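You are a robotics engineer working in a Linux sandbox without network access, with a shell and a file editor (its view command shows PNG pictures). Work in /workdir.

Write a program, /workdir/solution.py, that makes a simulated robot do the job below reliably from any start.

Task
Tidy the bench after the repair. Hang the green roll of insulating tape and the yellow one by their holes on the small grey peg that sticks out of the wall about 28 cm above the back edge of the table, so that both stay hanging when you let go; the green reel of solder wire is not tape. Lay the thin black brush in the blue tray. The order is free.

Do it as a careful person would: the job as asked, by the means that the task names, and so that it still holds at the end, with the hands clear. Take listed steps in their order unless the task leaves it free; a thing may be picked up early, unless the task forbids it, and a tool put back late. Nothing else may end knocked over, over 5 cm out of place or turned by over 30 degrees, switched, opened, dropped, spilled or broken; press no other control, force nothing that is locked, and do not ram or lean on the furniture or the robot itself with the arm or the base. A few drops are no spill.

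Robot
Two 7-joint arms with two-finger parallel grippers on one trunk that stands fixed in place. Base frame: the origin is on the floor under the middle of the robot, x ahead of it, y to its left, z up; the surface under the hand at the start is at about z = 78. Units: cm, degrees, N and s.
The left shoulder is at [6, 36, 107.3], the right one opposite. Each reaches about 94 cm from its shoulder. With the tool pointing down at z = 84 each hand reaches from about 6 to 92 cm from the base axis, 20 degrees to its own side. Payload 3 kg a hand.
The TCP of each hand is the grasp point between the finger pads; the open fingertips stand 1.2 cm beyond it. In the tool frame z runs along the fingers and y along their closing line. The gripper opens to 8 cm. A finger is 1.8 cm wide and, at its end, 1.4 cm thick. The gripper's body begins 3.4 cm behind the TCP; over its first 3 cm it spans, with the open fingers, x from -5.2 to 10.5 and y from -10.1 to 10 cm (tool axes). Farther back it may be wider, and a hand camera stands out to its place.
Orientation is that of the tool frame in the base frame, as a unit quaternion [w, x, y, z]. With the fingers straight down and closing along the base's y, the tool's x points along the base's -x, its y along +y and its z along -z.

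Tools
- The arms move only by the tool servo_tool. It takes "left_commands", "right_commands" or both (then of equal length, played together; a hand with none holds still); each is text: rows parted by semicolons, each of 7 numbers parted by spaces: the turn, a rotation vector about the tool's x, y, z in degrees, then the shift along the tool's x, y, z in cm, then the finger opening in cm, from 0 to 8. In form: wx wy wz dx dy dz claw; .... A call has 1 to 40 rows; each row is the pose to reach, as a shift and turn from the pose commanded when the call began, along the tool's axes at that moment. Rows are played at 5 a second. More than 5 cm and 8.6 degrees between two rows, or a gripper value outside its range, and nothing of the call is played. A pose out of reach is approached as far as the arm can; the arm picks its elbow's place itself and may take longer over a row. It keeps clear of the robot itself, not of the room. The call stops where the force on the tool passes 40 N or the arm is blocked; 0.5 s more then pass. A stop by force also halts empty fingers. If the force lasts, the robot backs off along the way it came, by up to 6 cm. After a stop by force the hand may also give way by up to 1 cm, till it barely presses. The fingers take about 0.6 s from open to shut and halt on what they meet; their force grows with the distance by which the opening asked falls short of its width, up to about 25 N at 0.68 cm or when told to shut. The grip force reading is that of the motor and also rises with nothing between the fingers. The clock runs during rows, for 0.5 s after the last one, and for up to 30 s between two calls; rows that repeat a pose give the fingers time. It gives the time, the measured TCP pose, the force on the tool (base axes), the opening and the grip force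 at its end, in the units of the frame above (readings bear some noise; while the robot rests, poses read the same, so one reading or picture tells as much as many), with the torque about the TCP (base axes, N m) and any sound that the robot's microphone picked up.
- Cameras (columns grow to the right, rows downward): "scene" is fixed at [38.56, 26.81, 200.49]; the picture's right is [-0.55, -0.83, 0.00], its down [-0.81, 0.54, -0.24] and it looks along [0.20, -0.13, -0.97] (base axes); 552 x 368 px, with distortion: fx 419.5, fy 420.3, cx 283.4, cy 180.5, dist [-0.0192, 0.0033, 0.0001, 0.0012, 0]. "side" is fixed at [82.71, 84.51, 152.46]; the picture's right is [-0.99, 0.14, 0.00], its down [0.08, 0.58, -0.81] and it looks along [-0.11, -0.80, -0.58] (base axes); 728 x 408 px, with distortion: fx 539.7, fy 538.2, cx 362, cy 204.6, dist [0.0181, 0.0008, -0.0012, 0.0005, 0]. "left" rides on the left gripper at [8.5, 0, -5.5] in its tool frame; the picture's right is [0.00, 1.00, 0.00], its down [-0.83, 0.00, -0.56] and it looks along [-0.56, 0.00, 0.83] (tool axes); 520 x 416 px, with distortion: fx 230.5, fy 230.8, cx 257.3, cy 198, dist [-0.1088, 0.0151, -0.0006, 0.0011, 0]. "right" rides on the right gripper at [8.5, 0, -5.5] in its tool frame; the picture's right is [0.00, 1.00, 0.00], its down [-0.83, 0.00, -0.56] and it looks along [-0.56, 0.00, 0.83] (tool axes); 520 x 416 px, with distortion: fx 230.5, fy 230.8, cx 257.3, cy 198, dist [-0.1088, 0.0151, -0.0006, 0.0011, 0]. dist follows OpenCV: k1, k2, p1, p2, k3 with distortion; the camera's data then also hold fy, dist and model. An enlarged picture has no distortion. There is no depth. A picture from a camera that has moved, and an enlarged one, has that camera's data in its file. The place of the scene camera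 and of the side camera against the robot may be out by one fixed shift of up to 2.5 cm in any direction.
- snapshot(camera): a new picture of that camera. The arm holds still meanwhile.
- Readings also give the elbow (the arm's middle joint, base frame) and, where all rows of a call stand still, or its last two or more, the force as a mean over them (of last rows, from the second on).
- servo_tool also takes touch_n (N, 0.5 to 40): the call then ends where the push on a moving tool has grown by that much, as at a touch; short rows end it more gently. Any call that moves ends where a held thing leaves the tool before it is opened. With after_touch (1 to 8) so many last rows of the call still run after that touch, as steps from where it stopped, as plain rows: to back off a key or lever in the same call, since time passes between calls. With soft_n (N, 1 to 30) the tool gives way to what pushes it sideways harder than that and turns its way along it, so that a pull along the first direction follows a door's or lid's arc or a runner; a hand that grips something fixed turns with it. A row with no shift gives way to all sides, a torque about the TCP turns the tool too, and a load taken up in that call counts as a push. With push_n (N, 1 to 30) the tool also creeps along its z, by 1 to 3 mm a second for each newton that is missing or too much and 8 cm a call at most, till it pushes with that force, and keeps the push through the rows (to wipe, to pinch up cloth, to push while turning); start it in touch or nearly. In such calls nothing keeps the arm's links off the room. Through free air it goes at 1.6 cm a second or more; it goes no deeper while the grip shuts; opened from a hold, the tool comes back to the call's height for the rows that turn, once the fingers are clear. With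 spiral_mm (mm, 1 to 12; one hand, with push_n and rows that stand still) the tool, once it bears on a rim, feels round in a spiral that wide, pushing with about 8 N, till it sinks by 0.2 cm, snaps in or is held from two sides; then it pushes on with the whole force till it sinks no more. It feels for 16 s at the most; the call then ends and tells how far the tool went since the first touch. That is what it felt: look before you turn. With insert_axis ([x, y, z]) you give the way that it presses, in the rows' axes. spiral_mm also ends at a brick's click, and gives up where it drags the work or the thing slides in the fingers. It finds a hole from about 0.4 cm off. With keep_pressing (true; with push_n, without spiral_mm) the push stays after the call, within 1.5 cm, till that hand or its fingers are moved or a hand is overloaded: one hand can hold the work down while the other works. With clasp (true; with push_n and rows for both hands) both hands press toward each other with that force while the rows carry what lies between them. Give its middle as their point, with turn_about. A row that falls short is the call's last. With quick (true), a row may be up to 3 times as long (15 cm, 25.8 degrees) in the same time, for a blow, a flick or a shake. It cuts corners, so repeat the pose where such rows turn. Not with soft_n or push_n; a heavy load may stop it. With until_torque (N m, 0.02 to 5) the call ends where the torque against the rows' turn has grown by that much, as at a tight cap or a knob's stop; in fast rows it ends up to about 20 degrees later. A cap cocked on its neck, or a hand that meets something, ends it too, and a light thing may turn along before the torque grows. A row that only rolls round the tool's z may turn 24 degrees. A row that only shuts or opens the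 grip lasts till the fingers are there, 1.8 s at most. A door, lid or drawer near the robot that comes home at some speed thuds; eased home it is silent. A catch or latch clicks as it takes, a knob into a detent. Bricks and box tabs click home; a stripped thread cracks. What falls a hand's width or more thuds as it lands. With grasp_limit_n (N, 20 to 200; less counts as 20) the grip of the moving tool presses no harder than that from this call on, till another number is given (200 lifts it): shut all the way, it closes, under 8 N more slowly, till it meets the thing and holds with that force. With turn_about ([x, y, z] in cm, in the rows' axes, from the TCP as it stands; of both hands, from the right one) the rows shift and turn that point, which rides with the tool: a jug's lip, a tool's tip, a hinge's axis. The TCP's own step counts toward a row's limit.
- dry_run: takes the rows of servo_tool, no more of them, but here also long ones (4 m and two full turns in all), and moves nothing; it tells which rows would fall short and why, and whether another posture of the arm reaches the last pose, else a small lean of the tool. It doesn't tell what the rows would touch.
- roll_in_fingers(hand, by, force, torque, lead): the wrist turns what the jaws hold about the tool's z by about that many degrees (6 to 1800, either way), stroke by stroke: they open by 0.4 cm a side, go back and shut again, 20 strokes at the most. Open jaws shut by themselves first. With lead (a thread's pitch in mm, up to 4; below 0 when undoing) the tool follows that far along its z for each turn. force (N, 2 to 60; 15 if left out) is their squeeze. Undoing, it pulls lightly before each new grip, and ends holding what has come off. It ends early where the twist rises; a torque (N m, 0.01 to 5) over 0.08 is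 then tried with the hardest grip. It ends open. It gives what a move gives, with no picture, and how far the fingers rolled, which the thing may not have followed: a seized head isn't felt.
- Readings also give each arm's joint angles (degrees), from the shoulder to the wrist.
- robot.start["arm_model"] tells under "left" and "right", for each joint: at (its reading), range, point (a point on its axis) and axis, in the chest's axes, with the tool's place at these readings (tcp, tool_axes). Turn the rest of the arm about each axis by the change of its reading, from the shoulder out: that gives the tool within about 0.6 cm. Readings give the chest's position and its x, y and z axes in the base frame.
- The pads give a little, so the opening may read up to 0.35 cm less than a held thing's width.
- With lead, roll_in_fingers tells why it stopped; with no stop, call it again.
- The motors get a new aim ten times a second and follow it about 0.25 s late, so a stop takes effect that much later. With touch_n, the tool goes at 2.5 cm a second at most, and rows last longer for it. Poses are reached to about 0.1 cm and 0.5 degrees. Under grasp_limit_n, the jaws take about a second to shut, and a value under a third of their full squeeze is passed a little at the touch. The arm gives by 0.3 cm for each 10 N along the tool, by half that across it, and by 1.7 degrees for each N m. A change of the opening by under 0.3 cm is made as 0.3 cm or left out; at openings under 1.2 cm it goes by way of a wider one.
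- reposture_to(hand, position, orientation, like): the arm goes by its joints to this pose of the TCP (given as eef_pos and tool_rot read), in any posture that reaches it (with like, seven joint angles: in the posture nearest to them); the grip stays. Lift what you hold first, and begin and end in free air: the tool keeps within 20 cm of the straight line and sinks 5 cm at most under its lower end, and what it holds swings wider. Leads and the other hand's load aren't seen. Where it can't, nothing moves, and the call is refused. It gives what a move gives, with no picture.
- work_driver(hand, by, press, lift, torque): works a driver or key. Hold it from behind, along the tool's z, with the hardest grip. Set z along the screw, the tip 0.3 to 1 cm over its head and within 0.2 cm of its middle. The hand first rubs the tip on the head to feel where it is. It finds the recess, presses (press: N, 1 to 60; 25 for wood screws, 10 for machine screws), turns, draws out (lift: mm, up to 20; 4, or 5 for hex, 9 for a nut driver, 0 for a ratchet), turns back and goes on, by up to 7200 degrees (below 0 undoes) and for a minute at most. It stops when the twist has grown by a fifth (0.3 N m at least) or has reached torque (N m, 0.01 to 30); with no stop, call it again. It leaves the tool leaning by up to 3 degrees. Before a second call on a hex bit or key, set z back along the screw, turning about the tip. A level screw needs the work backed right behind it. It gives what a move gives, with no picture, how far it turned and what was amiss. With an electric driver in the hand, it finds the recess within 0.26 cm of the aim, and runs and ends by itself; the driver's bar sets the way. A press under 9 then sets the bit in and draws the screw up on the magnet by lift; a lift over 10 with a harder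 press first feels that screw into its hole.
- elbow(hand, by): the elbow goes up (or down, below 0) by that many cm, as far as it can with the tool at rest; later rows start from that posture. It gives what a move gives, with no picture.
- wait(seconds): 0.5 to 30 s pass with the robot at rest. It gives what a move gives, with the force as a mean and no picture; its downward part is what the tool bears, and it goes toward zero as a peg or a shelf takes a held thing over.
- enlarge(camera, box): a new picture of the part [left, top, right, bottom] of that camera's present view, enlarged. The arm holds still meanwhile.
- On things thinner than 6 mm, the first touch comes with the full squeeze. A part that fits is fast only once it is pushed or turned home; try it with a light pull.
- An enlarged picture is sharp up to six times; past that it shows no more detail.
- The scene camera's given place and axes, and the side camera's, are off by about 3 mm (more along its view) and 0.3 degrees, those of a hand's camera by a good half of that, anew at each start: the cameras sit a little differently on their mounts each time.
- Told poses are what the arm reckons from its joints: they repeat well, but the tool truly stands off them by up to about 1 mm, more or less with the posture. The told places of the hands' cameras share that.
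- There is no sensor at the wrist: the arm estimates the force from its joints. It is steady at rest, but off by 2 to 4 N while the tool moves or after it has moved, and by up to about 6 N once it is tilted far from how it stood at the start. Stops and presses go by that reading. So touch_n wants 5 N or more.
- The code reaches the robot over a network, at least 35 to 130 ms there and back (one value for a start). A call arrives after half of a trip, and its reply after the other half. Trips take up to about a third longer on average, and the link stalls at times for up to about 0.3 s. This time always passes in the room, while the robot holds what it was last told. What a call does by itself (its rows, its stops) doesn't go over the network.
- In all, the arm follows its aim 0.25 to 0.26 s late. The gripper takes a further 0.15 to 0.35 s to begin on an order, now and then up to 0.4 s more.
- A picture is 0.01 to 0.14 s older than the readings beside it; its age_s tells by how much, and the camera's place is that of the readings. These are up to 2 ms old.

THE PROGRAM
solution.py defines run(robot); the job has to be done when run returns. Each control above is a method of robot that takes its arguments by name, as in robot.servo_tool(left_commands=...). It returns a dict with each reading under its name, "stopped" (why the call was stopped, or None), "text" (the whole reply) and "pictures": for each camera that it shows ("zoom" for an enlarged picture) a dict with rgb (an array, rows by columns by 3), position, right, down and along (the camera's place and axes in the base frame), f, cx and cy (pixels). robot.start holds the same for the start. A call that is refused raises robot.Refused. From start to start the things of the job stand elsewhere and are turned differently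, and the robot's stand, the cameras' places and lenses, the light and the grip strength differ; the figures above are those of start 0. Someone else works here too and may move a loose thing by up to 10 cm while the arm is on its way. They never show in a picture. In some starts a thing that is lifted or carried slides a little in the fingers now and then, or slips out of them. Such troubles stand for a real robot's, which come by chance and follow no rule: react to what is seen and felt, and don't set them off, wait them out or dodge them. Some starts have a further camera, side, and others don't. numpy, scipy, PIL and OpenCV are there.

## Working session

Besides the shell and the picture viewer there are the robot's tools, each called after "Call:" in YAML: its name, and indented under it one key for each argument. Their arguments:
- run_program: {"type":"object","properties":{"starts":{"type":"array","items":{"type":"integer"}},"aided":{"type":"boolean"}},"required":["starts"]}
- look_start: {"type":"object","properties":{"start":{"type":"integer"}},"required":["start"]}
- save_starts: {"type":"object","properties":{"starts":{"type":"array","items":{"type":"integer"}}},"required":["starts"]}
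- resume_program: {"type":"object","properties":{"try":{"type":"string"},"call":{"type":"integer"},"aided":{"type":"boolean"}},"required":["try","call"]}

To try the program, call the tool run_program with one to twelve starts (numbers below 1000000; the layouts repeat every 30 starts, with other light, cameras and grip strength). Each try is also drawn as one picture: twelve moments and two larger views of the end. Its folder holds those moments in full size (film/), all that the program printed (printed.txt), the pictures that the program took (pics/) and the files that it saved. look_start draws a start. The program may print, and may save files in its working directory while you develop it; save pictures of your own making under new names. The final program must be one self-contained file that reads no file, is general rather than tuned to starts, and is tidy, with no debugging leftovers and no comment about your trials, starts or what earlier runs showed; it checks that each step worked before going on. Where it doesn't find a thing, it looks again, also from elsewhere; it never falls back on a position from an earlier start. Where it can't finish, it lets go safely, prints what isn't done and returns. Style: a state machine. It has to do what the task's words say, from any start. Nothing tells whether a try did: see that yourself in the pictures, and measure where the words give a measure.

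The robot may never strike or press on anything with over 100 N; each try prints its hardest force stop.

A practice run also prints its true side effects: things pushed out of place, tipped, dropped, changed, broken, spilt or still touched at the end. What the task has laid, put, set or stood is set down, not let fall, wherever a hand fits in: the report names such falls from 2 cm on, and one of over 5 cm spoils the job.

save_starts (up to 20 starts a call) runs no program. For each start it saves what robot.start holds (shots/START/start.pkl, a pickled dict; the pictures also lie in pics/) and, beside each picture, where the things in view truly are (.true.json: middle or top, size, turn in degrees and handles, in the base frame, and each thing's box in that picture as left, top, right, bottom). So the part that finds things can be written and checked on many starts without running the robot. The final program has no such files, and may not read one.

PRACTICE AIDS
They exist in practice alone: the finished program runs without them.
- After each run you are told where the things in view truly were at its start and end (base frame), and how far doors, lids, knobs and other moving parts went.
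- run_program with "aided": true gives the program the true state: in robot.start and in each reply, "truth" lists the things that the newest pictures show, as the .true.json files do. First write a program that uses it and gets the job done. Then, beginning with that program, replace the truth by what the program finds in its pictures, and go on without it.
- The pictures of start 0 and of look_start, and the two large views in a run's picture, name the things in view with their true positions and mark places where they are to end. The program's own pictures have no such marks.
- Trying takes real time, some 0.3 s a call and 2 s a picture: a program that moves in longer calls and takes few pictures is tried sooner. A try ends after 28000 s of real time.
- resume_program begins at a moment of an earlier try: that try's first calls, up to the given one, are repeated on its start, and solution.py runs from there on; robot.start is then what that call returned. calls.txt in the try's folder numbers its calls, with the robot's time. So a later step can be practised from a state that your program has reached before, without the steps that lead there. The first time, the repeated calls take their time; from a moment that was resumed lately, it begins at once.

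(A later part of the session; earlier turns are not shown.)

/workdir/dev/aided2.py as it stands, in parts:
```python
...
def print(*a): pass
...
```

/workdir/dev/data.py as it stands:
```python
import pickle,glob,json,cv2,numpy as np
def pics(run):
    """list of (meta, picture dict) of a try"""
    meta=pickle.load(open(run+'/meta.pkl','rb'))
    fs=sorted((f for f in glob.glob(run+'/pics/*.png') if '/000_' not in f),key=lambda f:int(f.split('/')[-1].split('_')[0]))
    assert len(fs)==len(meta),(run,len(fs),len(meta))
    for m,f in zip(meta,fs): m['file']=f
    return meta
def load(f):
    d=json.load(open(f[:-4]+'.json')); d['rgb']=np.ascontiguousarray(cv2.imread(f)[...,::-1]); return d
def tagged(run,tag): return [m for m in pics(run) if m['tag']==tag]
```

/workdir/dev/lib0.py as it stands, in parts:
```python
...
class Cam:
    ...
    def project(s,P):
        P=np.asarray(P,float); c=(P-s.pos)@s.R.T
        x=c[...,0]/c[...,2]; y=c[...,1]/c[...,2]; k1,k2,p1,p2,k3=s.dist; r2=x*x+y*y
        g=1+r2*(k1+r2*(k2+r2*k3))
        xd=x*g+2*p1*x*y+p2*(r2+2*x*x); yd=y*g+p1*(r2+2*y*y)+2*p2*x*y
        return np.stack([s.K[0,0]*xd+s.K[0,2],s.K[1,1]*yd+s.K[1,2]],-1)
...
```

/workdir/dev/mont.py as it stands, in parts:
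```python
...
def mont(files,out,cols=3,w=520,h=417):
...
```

View /workdir/view/m.png

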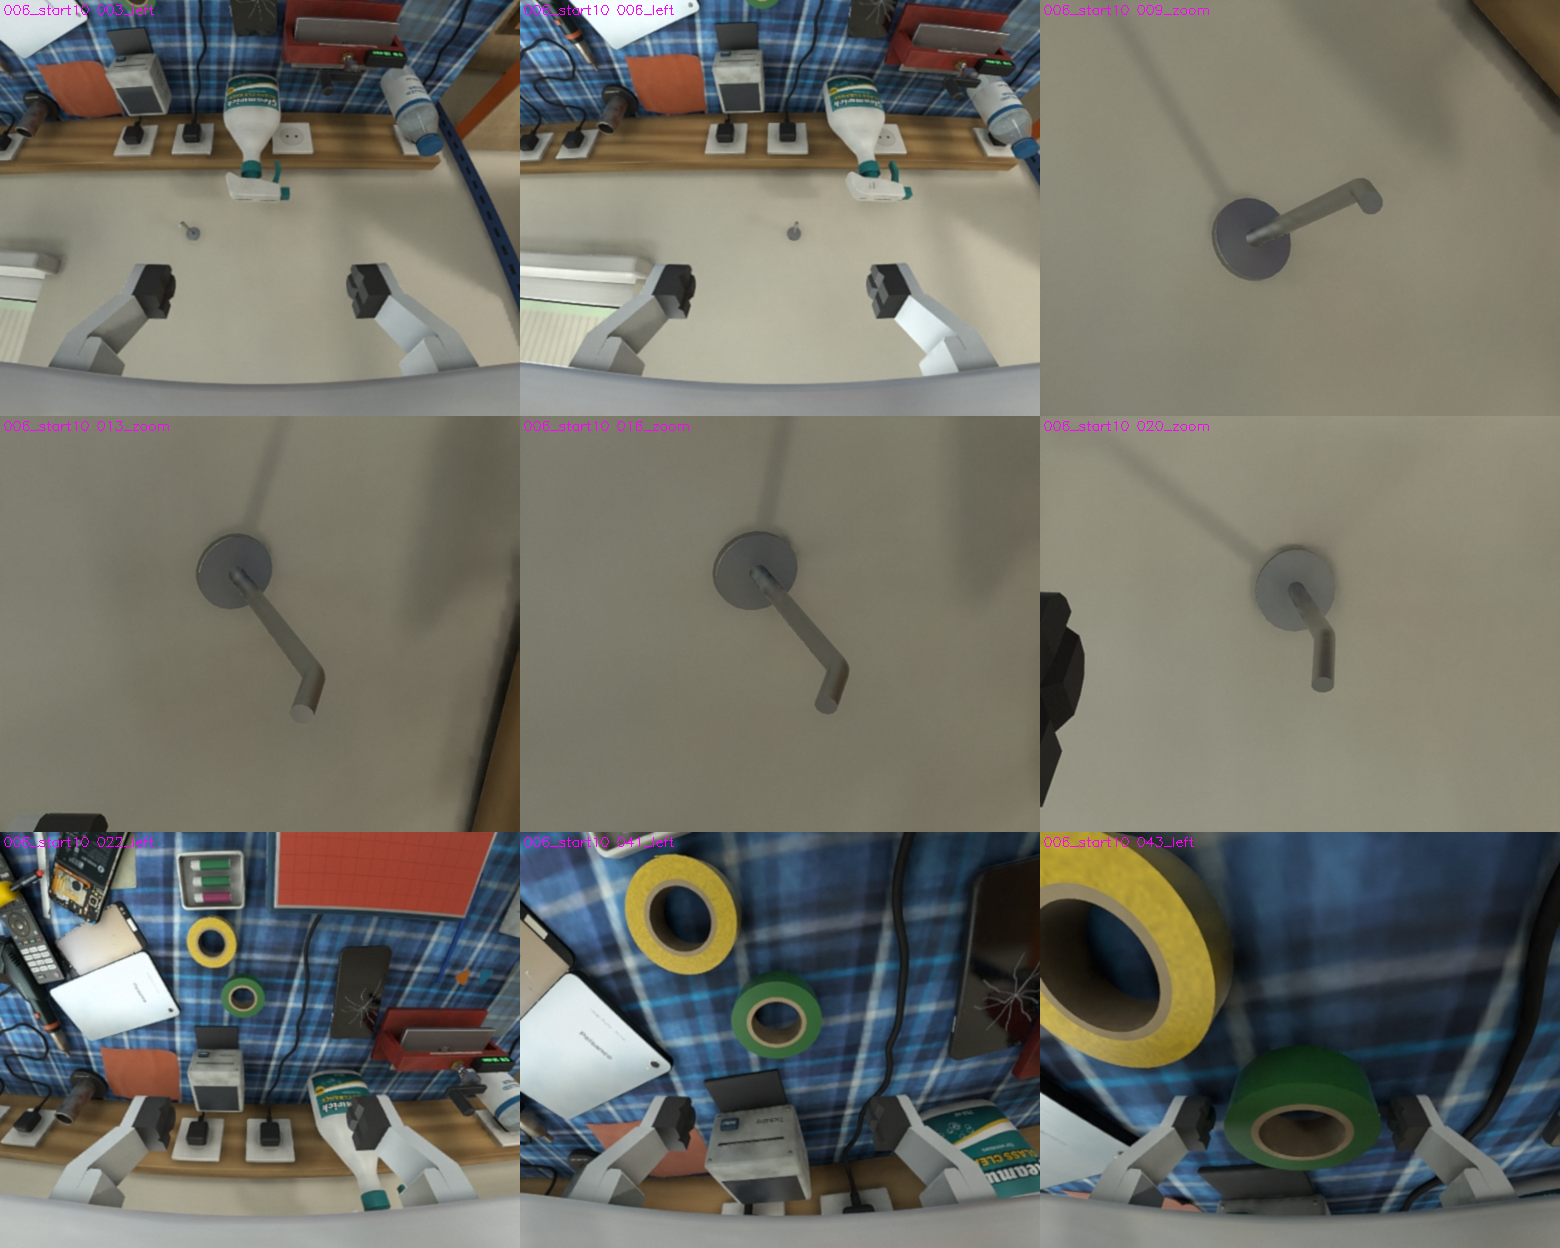

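View /workdir/view/m2.png

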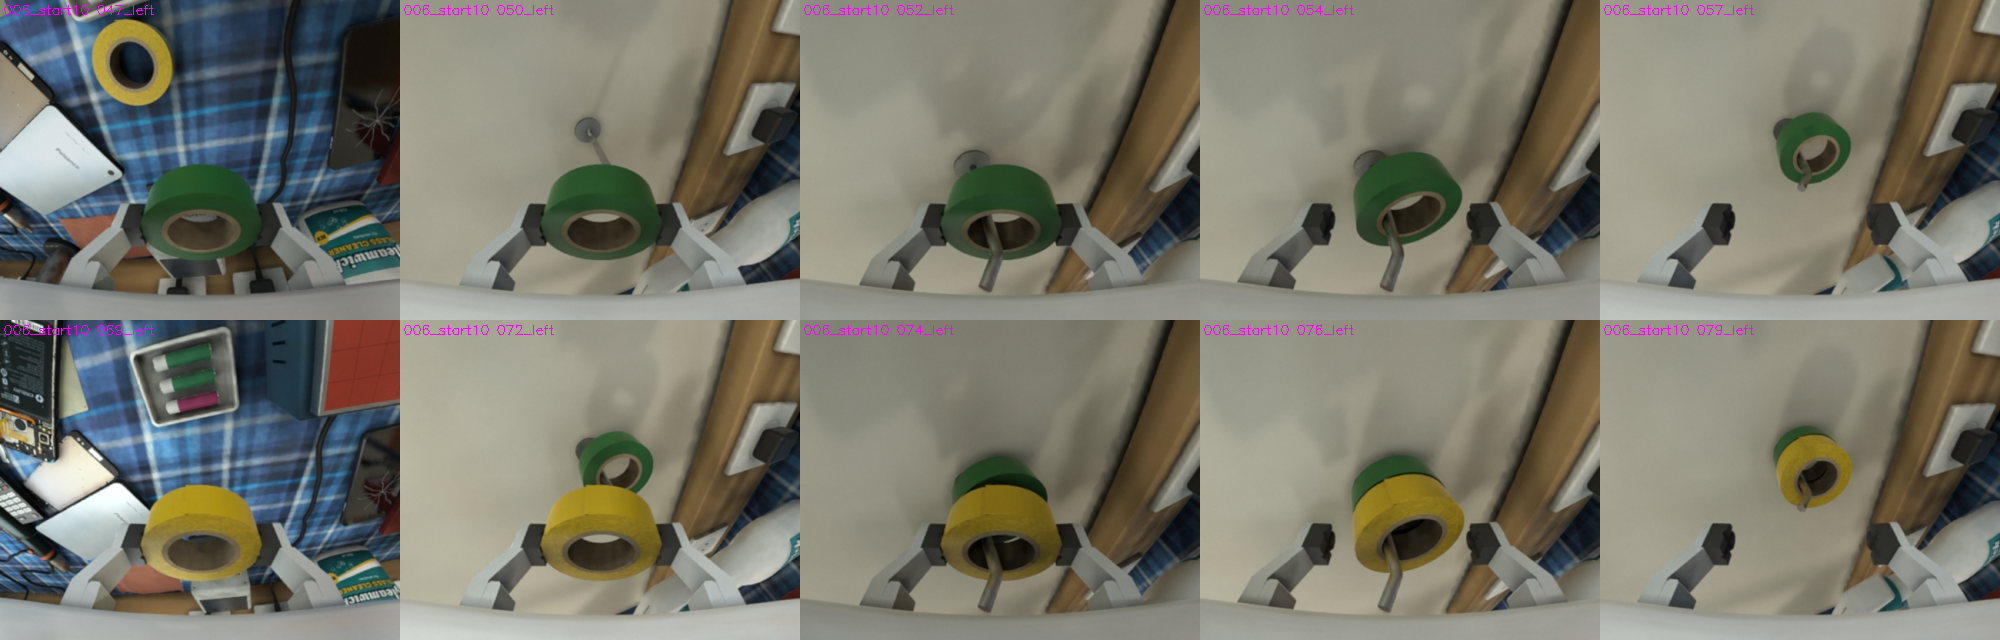

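```bash
cd /workdir && cat > /tmp/a.py <<'E'
import sys; sys.path.insert(0,'dev')
from data import *; from mont import mont
fs=[]
for s in (10,19):
    fs+= [tagged(f'runs/006_start{s}',t)[0]['file'] for t in ('front','tray','brush','bhover','blow','blifted','bover','blaid')]
mont(fs,'view/m.png',4,480,384)
E
python3 /tmp/a.py; grep -n -B3 -A6 "left the tool" runs/00[56]*/log.txt | cut -c1-230 | head -70
```

```text
runs/005_start1/log.txt-22-left 39.2 [74.5 16.5 90.9] [74.47, 16.51, 90.93] 6.06 0.0 [11.2, 38.8, 5.8, 86.2, -4.3, 55.2, 6.3] [0.5, -1.3, -0.4] None []
runs/005_start1/log.txt-23-     truth [('insulating', [74.4, 16.5, 88.7], -89.0, 0), ('insulating', [66.5, 16.0, 78.9], -90.0, 0), ('anti-stati', [38.0, -37.1, 79.1], -90.0, 0)]
runs/005_start1/log.txt-24-     truth [('insulating', [74.4, 16.4, 80.1], -87.0, 4), ('insulating', [66.5, 16.0, 78.9], -90.0, 0), ('anti-stati', [38.0, -37.1, 79.1], -90.0, 0)]
runs/005_start1/log.txt:25:left 39.9 [ 94.   25.  108.5] [74.57, 16.56, 91.32] 1.07 0.0 [11.3, 38.1, 5.6, 87.0, -4.1, 54.1, 7.7] [0.4, -0.6, 0.6] stopped in row 1 (left hand): the held thing left the tool; the commanded pose is no
runs/005_start1/log.txt-26-     truth [('insulating', [74.4, 16.5, 78.9], -86.0, 0), ('insulating', [66.5, 16.0, 78.9], -90.0, 0), ('anti-stati', [38.0, -37.1, 79.1], -90.0, 0)]
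runs/005_start1/log.txt-27-left 41.5 [ 70.  16. 100.] [69.99, 15.97, 100.02] 0.0 22.9 [13.5, 25.0, 4.6, 94.6, -2.5, 60.5, 19.0] [0.7, -1.1, 0.2] None []
runs/005_start1/log.txt-28-left 43.3 [74.4 16.5 87.9] [74.44, 16.44, 87.92] 8.0 0.0 [11.3, 41.4, 5.7, 86.4, -4.4, 52.6, 6.3] [0.3, -0.3, 0.0] None []
runs/005_start1/log.txt-29-left 47.3 [74.4 16.5 79.6] [74.41, 16.53, 79.55] 8.0 0.0 [11.9, 49.5, 4.8, 85.8, -5.3, 44.8, 6.6] [-0.2, 0.5, -1.5] None []
runs/005_start1/log.txt-30-jaws left 49.1 5.94 29.2 None []
runs/005_start1/log.txt-31-     truth [('insulating', [74.4, 16.5, 79.0], -86.0, 0), ('insulating', [66.5, 16.0, 78.9], -90.0, 0), ('anti-stati', [38.0, -37.1, 79.1], -90.0, 0)]
--
runs/005_start1/log.txt-47-left 73.8 [66.5 16.  79.6] [66.49, 16.0, 79.61] 8.0 0.2 [20.2, 38.3, -2.0, 106.7, 2.2, 34.9, 4.9] [-0.2, 0.0, 0.1] None []
runs/005_start1/log.txt-48-jaws left 75.7 6.0 28.6 None []
runs/005_start1/log.txt-49-     truth [('insulating', [101.9, 25.0, 104.7], -33.0, 86), ('insulating', [66.5, 15.9, 79.0], -90.0, 0), ('anti-stati', [38.0, -37.1, 79.1], -90.0, 0)]
runs/005_start1/log.txt:50:left 77.6 [66.5 16.  90.9] [66.43, 16.0, 90.91] 4.99 0.1 [20.4, 26.1, -2.2, 107.4, 1.4, 46.4, 5.5] [0.0, 0.4, -0.6] stopped in row 6 (left hand): the held thing left the tool; the commanded pose is now t
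runs/005_start1/log.txt-51-     truth [('insulating', [101.9, 25.0, 104.7], -33.0, 86), ('insulating', [66.6, 16.1, 78.9], -87.0, 0), ('anti-stati', [38.0, -37.1, 79.1], -90.0, 0)]
runs/005_start1/log.txt-52-jaws left 79.5 8.0 0.2 None []
runs/005_start1/log.txt-53-left 80.9 [ 70.  16. 100.] [69.96, 15.99, 99.96] 8.0 0.0 [21.0, 25.1, -4.2, 94.4, 2.0, 60.9, 16.1] [-0.6, -0.4, 0.2] None []
runs/005_start1/log.txt-54-left 82.6 [66.6 16.1 87.9] [66.68, 16.05, 87.93] 8.0 0.1 [19.6, 29.3, -1.6, 107.4, 1.2, 43.1, 5.6] [0.6, -0.1, -1.1] None []
runs/005_start1/log.txt-55-left 86.7 [66.6 16.1 79.6] [66.57, 16.1, 79.6] 8.0 0.1 [19.3, 38.3, -1.2, 106.7, 1.4, 34.7, 5.5] [0.2, -0.2, -0.1] None []
runs/005_start1/log.txt-56-     truth [('insulating', [101.9, 25.0, 104.7], -33.0, 86), ('insulating', [75.1, 18.5, 78.9], -86.0, 0), ('anti-stati', [38.0, -37.1, 79.1], -90.0, 0)]
--
runs/005_start8/log.txt-37-     truth [('insulating', [100.7, 25.0, 104.9], 77.0, 86), ('insulating', [66.5, 16.0, 79.0], -90.0, 0), ('anti-stati', [37.9, -36.9, 79.1], 90.0, 0)]
runs/005_start8/log.txt-38-left 62.6 [66.5 16.  90.9] [66.45, 16.04, 90.88] 6.0 30.8 [20.9, 26.2, -2.9, 107.4, 1.7, 46.5, 5.2] [0.6, -2.1, 0.0] None []
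runs/005_start8/log.txt-39-     truth [('insulating', [100.7, 25.0, 104.9], 77.0, 86), ('insulating', [66.4, 16.0, 90.2], -90.0, 0), ('anti-stati', [37.9, -36.9, 79.1], 90.0, 0)]
runs/005_start8/log.txt:40:left 64.2 [ 94.   25.  108.5] [71.73, 17.36, 96.9] 0.0 20.0 [22.6, 24.0, -7.4, 104.7, 4.8, 39.8, 26.3] [0.5, -1.9, -1.0] stopped in row 5 (left hand): the held thing left the tool; the commanded pose is 
runs/005_start8/log.txt-41-     truth [('insulating', [100.7, 25.0, 104.9], 77.0, 86), ('insulating', [69.8, 16.9, 78.9], -70.0, 0), ('anti-stati', [37.9, -36.9, 79.1], 90.0, 0)]
runs/005_start8/log.txt-42-left 65.5 [ 70.  16. 100.] [70.0, 16.01, 100.0] 0.0 24.7 [21.7, 25.0, -5.1, 94.7, 2.4, 60.4, 15.7] [0.9, -2.3, -2.1] None []
runs/005_start8/log.txt-43-left 67.1 [69.8 16.9 87.9] [69.74, 16.91, 87.99] 8.0 0.0 [19.1, 33.3, -2.7, 100.4, 1.9, 46.1, 3.9] [0.5, 0.2, -0.5] None []
runs/005_start8/log.txt-44-left 71.1 [69.8 16.9 79.6] [69.79, 16.8, 79.53] 8.0 0.0 [18.6, 42.6, -2.0, 98.6, 2.1, 39.2, 3.3] [-0.4, -0.7, 0.9] None []
runs/005_start8/log.txt-45-jaws left 72.9 6.12 31.0 None []
runs/005_start8/log.txt-46-     truth [('insulating', [100.7, 25.0, 104.9], 77.0, 86), ('insulating', [69.8, 16.8, 79.0], -70.0, 0), ('anti-stati', [37.9, -36.9, 79.1], 90.0, 0)]
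--
runs/006_start12/log.txt-28-  #59 servo l 43.8 [74.14, 13.52, 80.13] w 8.0 [12, 50, 8, 84, -7, 46, 10] F [1.3, 2.4, 0.3] stopped in row 6 (left hand): the force on the tool changed by as much as was asked; the commanded pose now l
runs/006_start12/log.txt-29-  #61 servo l 45.5 [74.11, 13.5, 80.18] w 6.01 [12, 50, 7, 84, -7, 46, 10] F [0.5, 1.5, 1.1] 
runs/006_start12/log.txt-30-      truth insu[74.1, 13.4, 79.0]/-92/0
runs/006_start12/log.txt:31:  #62 servo l 47.5 [74.01, 13.44, 88.83] w 0.0 [12, 41, 8, 85, -6, 54, 10] F [0.0, 0.8, -1.0] stopped in row 5 (left hand): the held thing left the tool; the commanded pose is now the measured one
runs/006_start12/log.txt-32-      truth insu[74.1, 13.6, 78.9]/-89/0
runs/006_start12/log.txt-33-  #64 servo l 49.0 [74.03, 13.48, 88.83] w 7.96 [12, 41, 8, 85, -6, 54, 10] F [-0.1, 0.9, -1.1] 
runs/006_start12/log.txt-34-  #65 servo l 51.0 [67.92, 22.0, 103.97] w 7.96 [7, 16, 6, 102, -2, 62, 14] F [1.5, 0.2, -2.5] 
runs/006_start12/log.txt-35-  #67 servo l 53.1 [74.13, 13.68, 102.03] w 7.96 [13, 33, 7, 78, -4, 69, 20] F [1.2, 0.2, -2.2] 
runs/006_start12/log.txt-36-  #70 servo l 55.0 [74.08, 19.48, 101.98] w 7.96 [9, 30, 6, 84, -3, 67, 16] F [1.4, 0.6, -0.8] 
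runs/006_start12/log.txt-37-  #73 servo l 56.3 [69.13, 13.63, 101.98] w 7.96 [13, 24, 8, 94, -4, 63, 22] F [0.8, 1.9, -1.7] 
--
runs/006_start15/log.txt-18-  #37 servo l 28.2 [74.58, 16.49, 79.65] w 8.0 [11, 50, 6, 85, -6, 45, 7] F [0.0, -0.4, -0.5] 
runs/006_start15/log.txt-19-  #39 servo l 29.9 [74.56, 16.53, 79.58] w 6.02 [11, 50, 6, 85, -6, 46, 7] F [0.4, 0.2, -0.4] 
runs/006_start15/log.txt-20-      truth insu[74.5, 16.5, 79.0]/-90/0
runs/006_start15/log.txt:21:  #40 servo l 31.2 [74.46, 16.52, 87.28] w 5.01 [11, 42, 6, 87, -5, 51, 7] F [0.8, -0.6, 0.0] stopped in row 5 (left hand): the held thing left the tool; the commanded pose is now the measured one
runs/006_start15/log.txt-22-      truth insu[74.4, 16.5, 78.9]/-88/0
runs/006_start15/log.txt-23-  #42 servo l 32.6 [74.44, 16.52, 87.27] w 8.0 [11, 42, 6, 87, -5, 51, 7] F [0.8, -0.5, -0.3] 
runs/006_start15/log.txt-24-  #43 servo l 34.5 [67.97, 22.02, 103.89] w 8.0 [8, 16, 5, 102, -2, 62, 14] F [0.6, -1.1, -1.6] 
runs/006_start15/log.txt-25-  #45 servo l 35.8 [74.45, 16.5, 102.1] w 8.0 [12, 32, 5, 80, -3, 68, 17] F [0.2, -0.7, -0.2] 
runs/006_start15/log.txt-26-  #48 servo l 37.1 [74.36, 22.48, 101.99] w 8.0 [8, 29, 4, 85, -2, 66, 13] F [0.2, -1.2, -1.2] 
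runs/006_start15/log.txt-27-  #51 servo l 38.4 [69.33, 16.59, 101.9] w 8.0 [12, 23, 6, 96, -3, 62, 19] F [1.0, 0.3, 0.1] 
```

View /workdir/view/m.png

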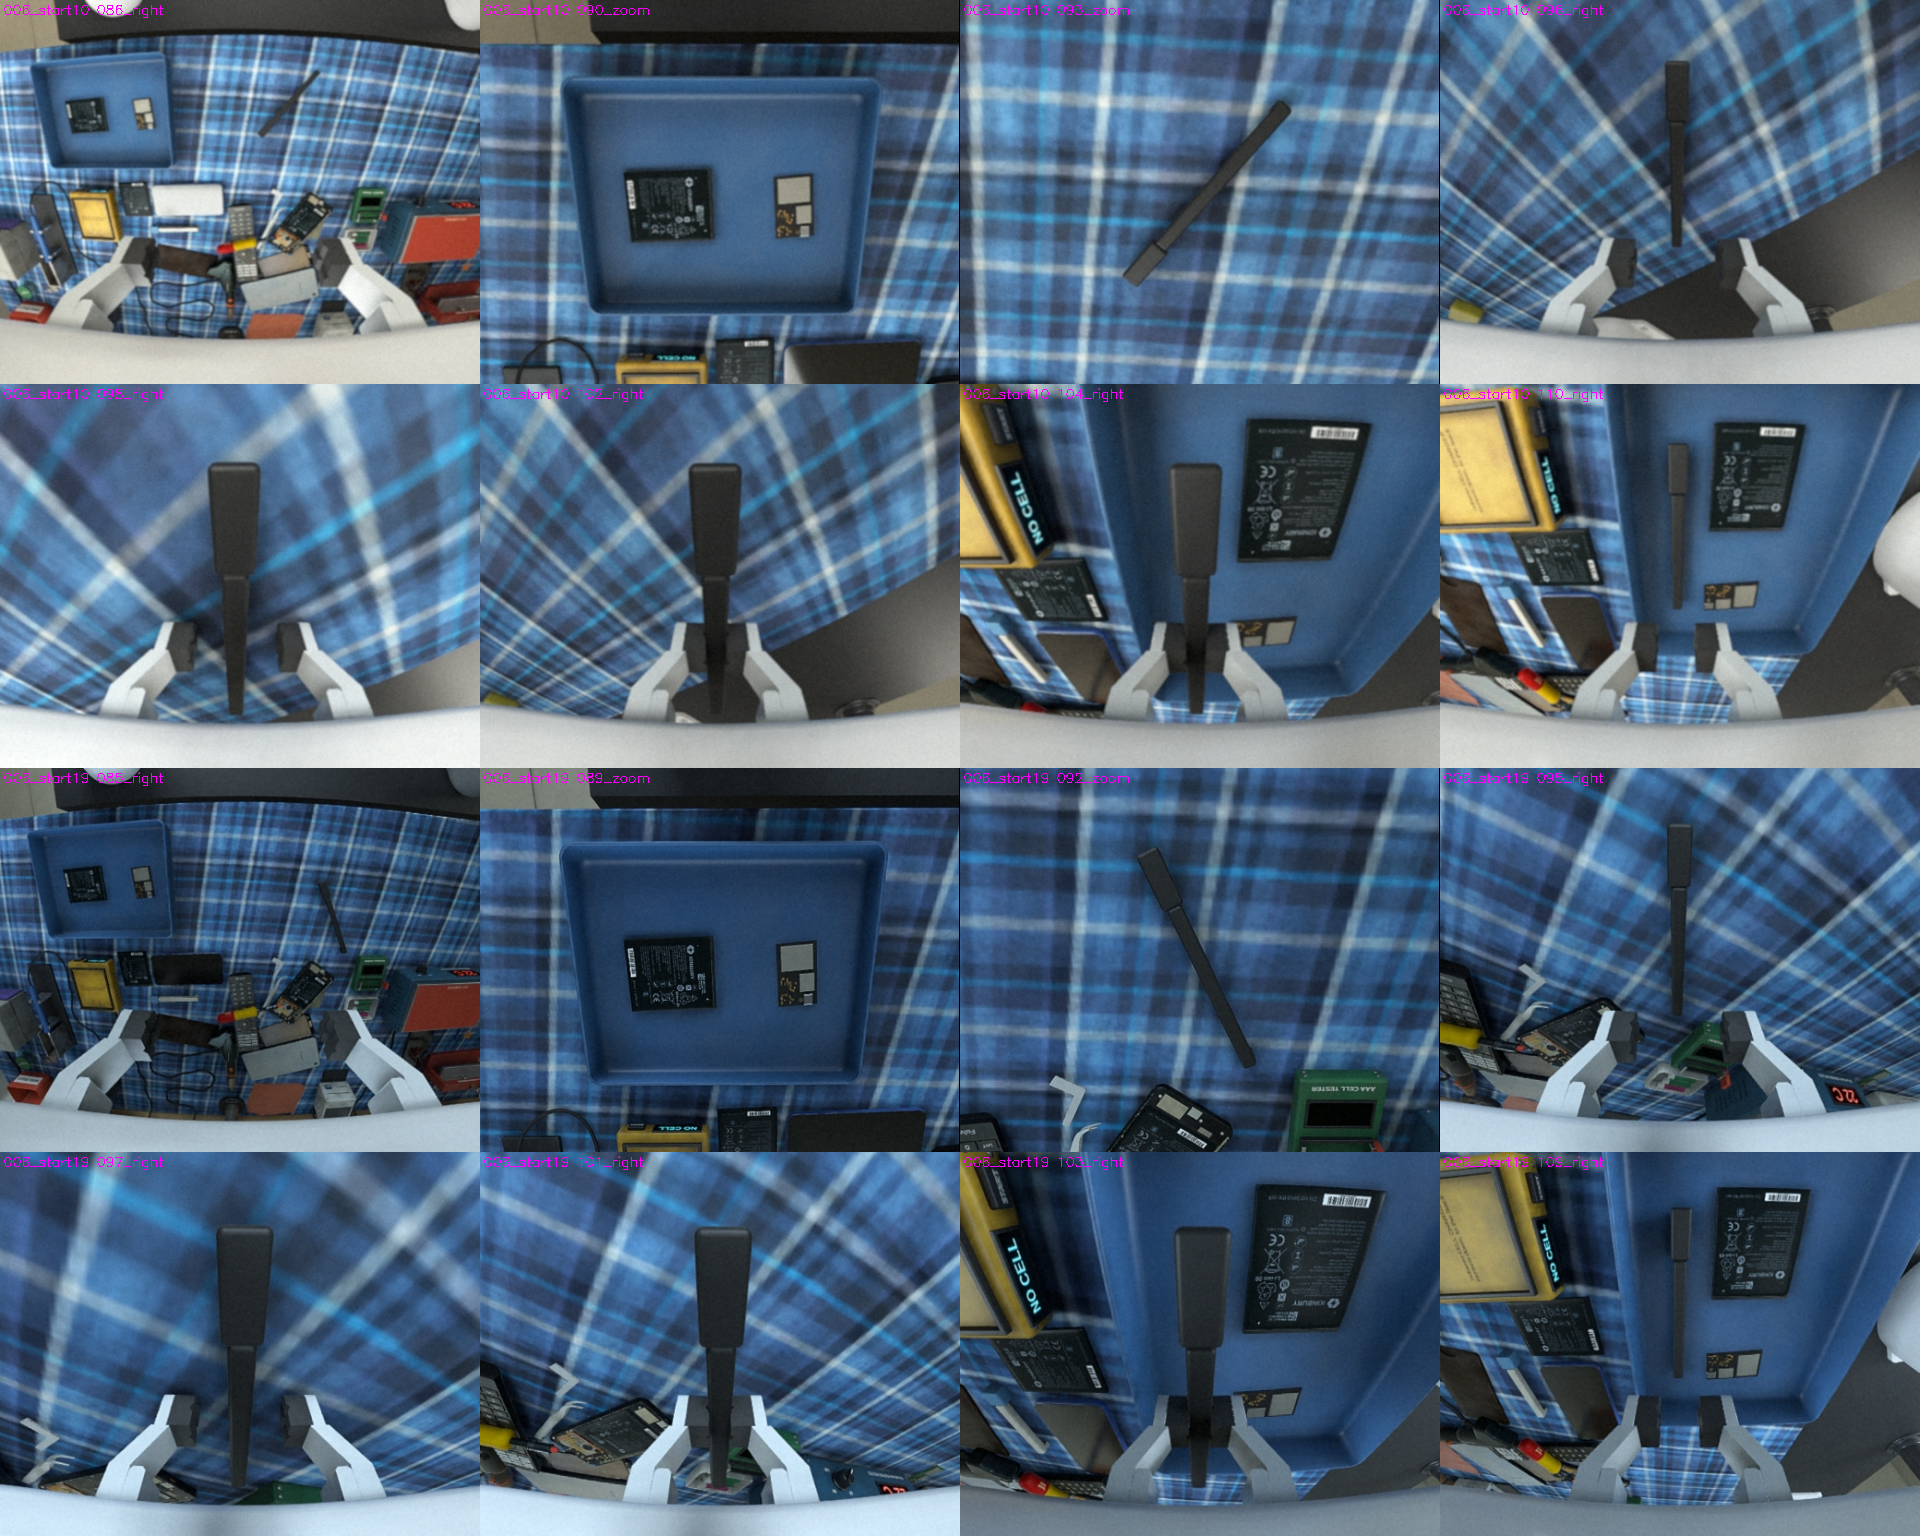

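```bash
cd /workdir && cat > /tmp/a.py <<'E'
import sys; sys.path.insert(0,'dev')
from data import *; from lib0 import *
np.set_printoptions(precision=2,suppress=True,linewidth=200)
bl=lambda c:(c[...,2]-c[...,0])/(c[...,2]+c[...,0]+10)
for s in [4]+list(range(9,20)):
    M=pics(f'runs/006_start{s}'); out=[]
    for tag in ('front','brush_full','bhover','blow','blaid'):
        m=[m for m in M if m['tag']==tag][0]; p=load(m['file']); c=Cam(p); im=cv2.GaussianBlur(p['rgb'].astype(np.float32),(0,0),.7)
        palm=np.median(im[395:412,60:460].reshape(-1,3),0)
        t=[t for t in m['truth'] if 'brush' in t['name']][0]; a=np.radians(t['yaw'])
        P=np.array(t['centre'])+np.outer(np.linspace(-6,6,20),[np.cos(a),np.sin(a),0]); uv=c.project(P).round().astype(int).clip(0,[519,415])
        b=np.median(im[uv[:,1],uv[:,0]],0)
        out.append(f'{bl(palm):5.2f} {bl(b):5.2f} {bl(b/palm*palm.mean()):5.2f} ({b.mean():3.0f},{palm.mean():3.0f})')
    print(s,' | '.join(out))
print(M[0]['truth'])
E
python3 /tmp/a.py; cat shots/0/pics/000_right.true.json | head -c 1500
```

```text
4 -0.04  0.01  0.05 ( 54,211) | -0.05 -0.03  0.02 ( 61,183) | -0.02 -0.03 -0.01 ( 48,188) | -0.03 -0.05 -0.02 ( 41,181) | -0.03 -0.03  0.00 ( 56,176)
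9  0.00  0.02  0.01 ( 42,188) |  0.00  0.01  0.01 ( 34,143) |  0.03 -0.02 -0.05 ( 55,123) |  0.03 -0.03 -0.06 ( 25,104) |  0.03 -0.01 -0.04 ( 34,107)
10 -0.03  0.02  0.04 ( 59,215) | -0.03 -0.01  0.02 ( 74,197) |  0.00 -0.01 -0.02 ( 40,201) |  0.01 -0.03 -0.03 ( 42,234) |  0.00 -0.00 -0.01 ( 55,202)
11 -0.06 -0.03  0.03 ( 68,229) | -0.06 -0.03  0.02 ( 73,185) | -0.03 -0.05 -0.03 ( 53,232) | -0.02 -0.06 -0.04 ( 49,217) | -0.03 -0.04 -0.02 ( 56,190)
12 -0.01  0.04  0.04 ( 66,232) | -0.02  0.01  0.02 ( 66,168) |  0.01  0.02  0.01 ( 46,225) |  0.01  0.01 -0.00 ( 42,221) |  0.01  0.01  0.01 ( 59,226)
13 -0.05  0.01  0.06 ( 56,228) | -0.05 -0.04  0.01 ( 50,174) | -0.01 -0.06 -0.05 ( 52,157) |  0.01 -0.08 -0.09 ( 42,140) | -0.03 -0.05 -0.02 ( 48,135)
14  0.02  0.06  0.05 ( 51,246) |  0.02  0.05  0.04 ( 48,196) |  0.07 -0.01 -0.07 ( 44,139) |  0.08  0.00 -0.07 ( 41,143) |  0.04  0.02 -0.01 ( 52,135)
15 -0.04 -0.03  0.00 ( 52,247) | -0.05 -0.06 -0.01 ( 52,227) | -0.06 -0.07 -0.02 ( 43,196) | -0.06 -0.07 -0.02 ( 42,211) | -0.06 -0.06 -0.01 ( 38,164)
16 -0.04  0.00  0.04 ( 47,204) | -0.05 -0.04  0.01 ( 54,217) | -0.03 -0.05 -0.01 ( 45,192) | -0.03 -0.05 -0.03 ( 34,169) | -0.02 -0.02 -0.01 ( 49,160)
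17 -0.04 -0.03  0.01 ( 56,236) | -0.05 -0.06 -0.02 ( 62,232) | -0.04 -0.06 -0.03 ( 50,196) | -0.03 -0.06 -0.03 ( 44,174) | -0.04 -0.05 -0.02 ( 61,183)
18 -0.02  0.01  0.03 ( 48,193) | -0.03 -0.01  0.02 ( 54,158) |  0.01 -0.01 -0.02 ( 39,205) |  0.01 -0.01 -0.02 ( 36,201) | -0.00 -0.01 -0.00 ( 48,201)
19  0.08  0.24  0.18 ( 33,191) |  0.08  0.10  0.03 ( 41,200) |  0.09  0.09  0.01 ( 34,202) |  0.09  0.08 -0.01 ( 34,217) |  0.11  0.10 -0.01 ( 45,133)
[{'name': 'insulating tape', 'centre': [74.5, 16.5, 78.9], 'size': [6.2, 6.2, 1.9], 'yaw': -90.0, 'tilt': 0, 'foot_top_z': [78.0, 79.9]}, {'name': 'tape peg', 'top': [101.0, 25.0, 106.5], 'size': [0.8, 6.4], 'yaw': -90.0}, {'name': 'insulating tape', 'centre': [66.5, 16.0, 78.9], 'size': [6.2, 6.2, 1.9], 'yaw': -90.0, 'tilt': 0, 'foot_top_z': [78.0, 79.9]}, {'name': 'anti-static brush', 'centre': [38.8, 6.6, 78.7], 'size': [15.5, 1.4, 1.4], 'yaw': -154.0, 'tilt': 0, 'foot_top_z': [78.0, 79.4]}, {'name': 'parts tray', 'top': [32.0, -37.0, 78.3], 'size': [18.8, 24.8], 'yaw': 0.0}, {'name': 'spray bottle trigger', 'centre': [92.5, 40.6, 100.5], 'handles': [[92.5, 41.3, 100.0]], 'moves': 'turns', 'axis': [-1.0, 0.0, 0.0], 'pivot': [92.5, 40.2, 102.8], 'now': -0.0, 'shut_open': [0.0, 20.0]}, {'name': 'press crank', 'centre': [81.5, 49.9, 90.2], 'handles': [[81.5, 47.1, 93.3]], 'moves': 'turns', 'axis': [0.0, 0.0, -1.0], 'pivot': [81.5, 51.5, 89.8], 'now': 0.0, 'shut_open': [0.0, 1440.0]}, {'name': 'mobile phone', 'centre': [49.7, -22.6, 78.4], 'size': [7.3, 15.2, 0.9], 'yaw': 2.0, 'tilt': 0, 'foot_top_z': [78.0, 78.9]}, {'name': 'black circuit board', 'centre': [32.0, -30.0, 78.5], 'size': [5.8, 3.8, 0.3], 'yaw': 5.0, 'tilt': 0, 'foot_top_z': [78.4, 78.7]}, {'name': 'spray bottle', 'centre': [92.5, 37.0, 91.5], 'size': [11.1, 5.8,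 27.0], 'yaw': -90.0, 'tilt': 0, 'foot_top_z': [78.0, 105.0]}, {'name': 'spare phone battery', 'centre': [50.0, -34.4, 78.2], 'size': [6.6, 8.3, 0.4], 'yaw': -88.0, 'tilt': 0, 'foot_top_z': [78.0, 78.4]}, {'name': 'remote last key', 'centre': [52.7, -13.0, 79.7], 'handles': [[52.7, -13.0, 79.7]], 'moves': 'slides', 'axis': [0.0, 0.0, -1.0], 'now': -0.0, 'shut_open': [0.0, 0.1]}, {'name': 'glue spreader', 'centre': [56.8, -26.1, 78.6], 'size': [10.8, 1.8, 1.3], 'yaw': -88.0, 'tilt': 0, 'foot_top_z': [78.0, 79.3]}, {'name': 'remote number nine key', 'centre': [53.8, -12.8, 79.7], 'handles': [[53.8, -12.8, 79.7]], 'moves': 'slides', 'axis': [0.0, 0.0, -1.0], 'now': -0.0, 'shut_open': [0.0, 0.1]}, {'name': 'remote number zero key', 'centre': [52.5, -11.4, 79.7], 'handles': [[52.5, -11.4, 79.7]], 'moves': 'slides', 'axis': [0.0, 0.0, -1.0], 'now': -0.0, 'shut_open': [0.0, 0.1]}, {'name': 'parts tray', 'centre': [32.0, -37.0, 80.0], 'size': [20.0, 26.0, 4.0], 'yaw': 0.0, 'tilt': 0, 'foot_top_z': [78.0, 82.0]}]
{"time_s": 0.0, "things": [{"name": "insulating tape", "centre": [74.5, 26.5, 78.9], "size": [6.2, 6.2, 1.9], "yaw": -90.0, "tilt": 0, "foot_top_z": [78.0, 79.9], "box": [402, 156, 434, 185]}, {"name": "tape peg", "top": [101.0, 35.0, 106.5], "size": [0.8, 6.4], "yaw": -90.0}, {"name": "insulating tape", "centre": [66.5, 26.0, 78.9], "size": [6.2, 6.2, 1.9], "yaw": -90.0, "tilt": 0, "foot_top_z": [78.0, 79.9], "box": [411, 119, 447, 153]}, {"name": "anti-static brush", "centre": [36.5, 3.8, 78.7], "size": [15.5, 1.4, 1.4], "yaw": -157.0, "tilt": 0, "foot_top_z": [78.0, 79.4], "box": [354, -39, 368, -4]}, {"name": "parts tray", "top": [32.0, -27.0, 78.3], "size": [18.8, 24.8], "yaw": 0.0}, {"name": "yellow and red screwdriver", "centre": [58.8, 0.7, 80.8], "size": [14.8,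 2.1, 2.1], "yaw": -75.0, "tilt": 0, "foot_top_z": [79.7, 81.8], "box": [275, 80, 360, 111]}, {"name": "remote exit key", "centre": [61.5, -2.2, 79.7], "handles": [[61.5, -2.1, 79.7]], "moves": "slides", "axis": [0.0, 0.0, -1.0], "now": -0.0, "shut_open": [0.0, 0.1], "box": [295, 103, 307, 115]}, {"name": "remote channel down key", "centre": [58.5, -2.3, 79.7], "handles": [[58.5, -2.3, 79.7]], "moves": "slides", "axis": [0.0, 0.0, -1.0], "now": -0.0, "shut_open": [0.0, 0.1], "box": [295, 86, 303, 92]}, {"name": "remote text key", "centre": [57.3, -2.4, 79.7], "handles": [[57.3, -2.4, 79.7]], "moves": "slides", "axis": [0.0, 0.0, -1.0], "now": -0.0, "shut_open": [0.0, 0.1], "box": [294, 81, 303, 86]}, {"name": "
```

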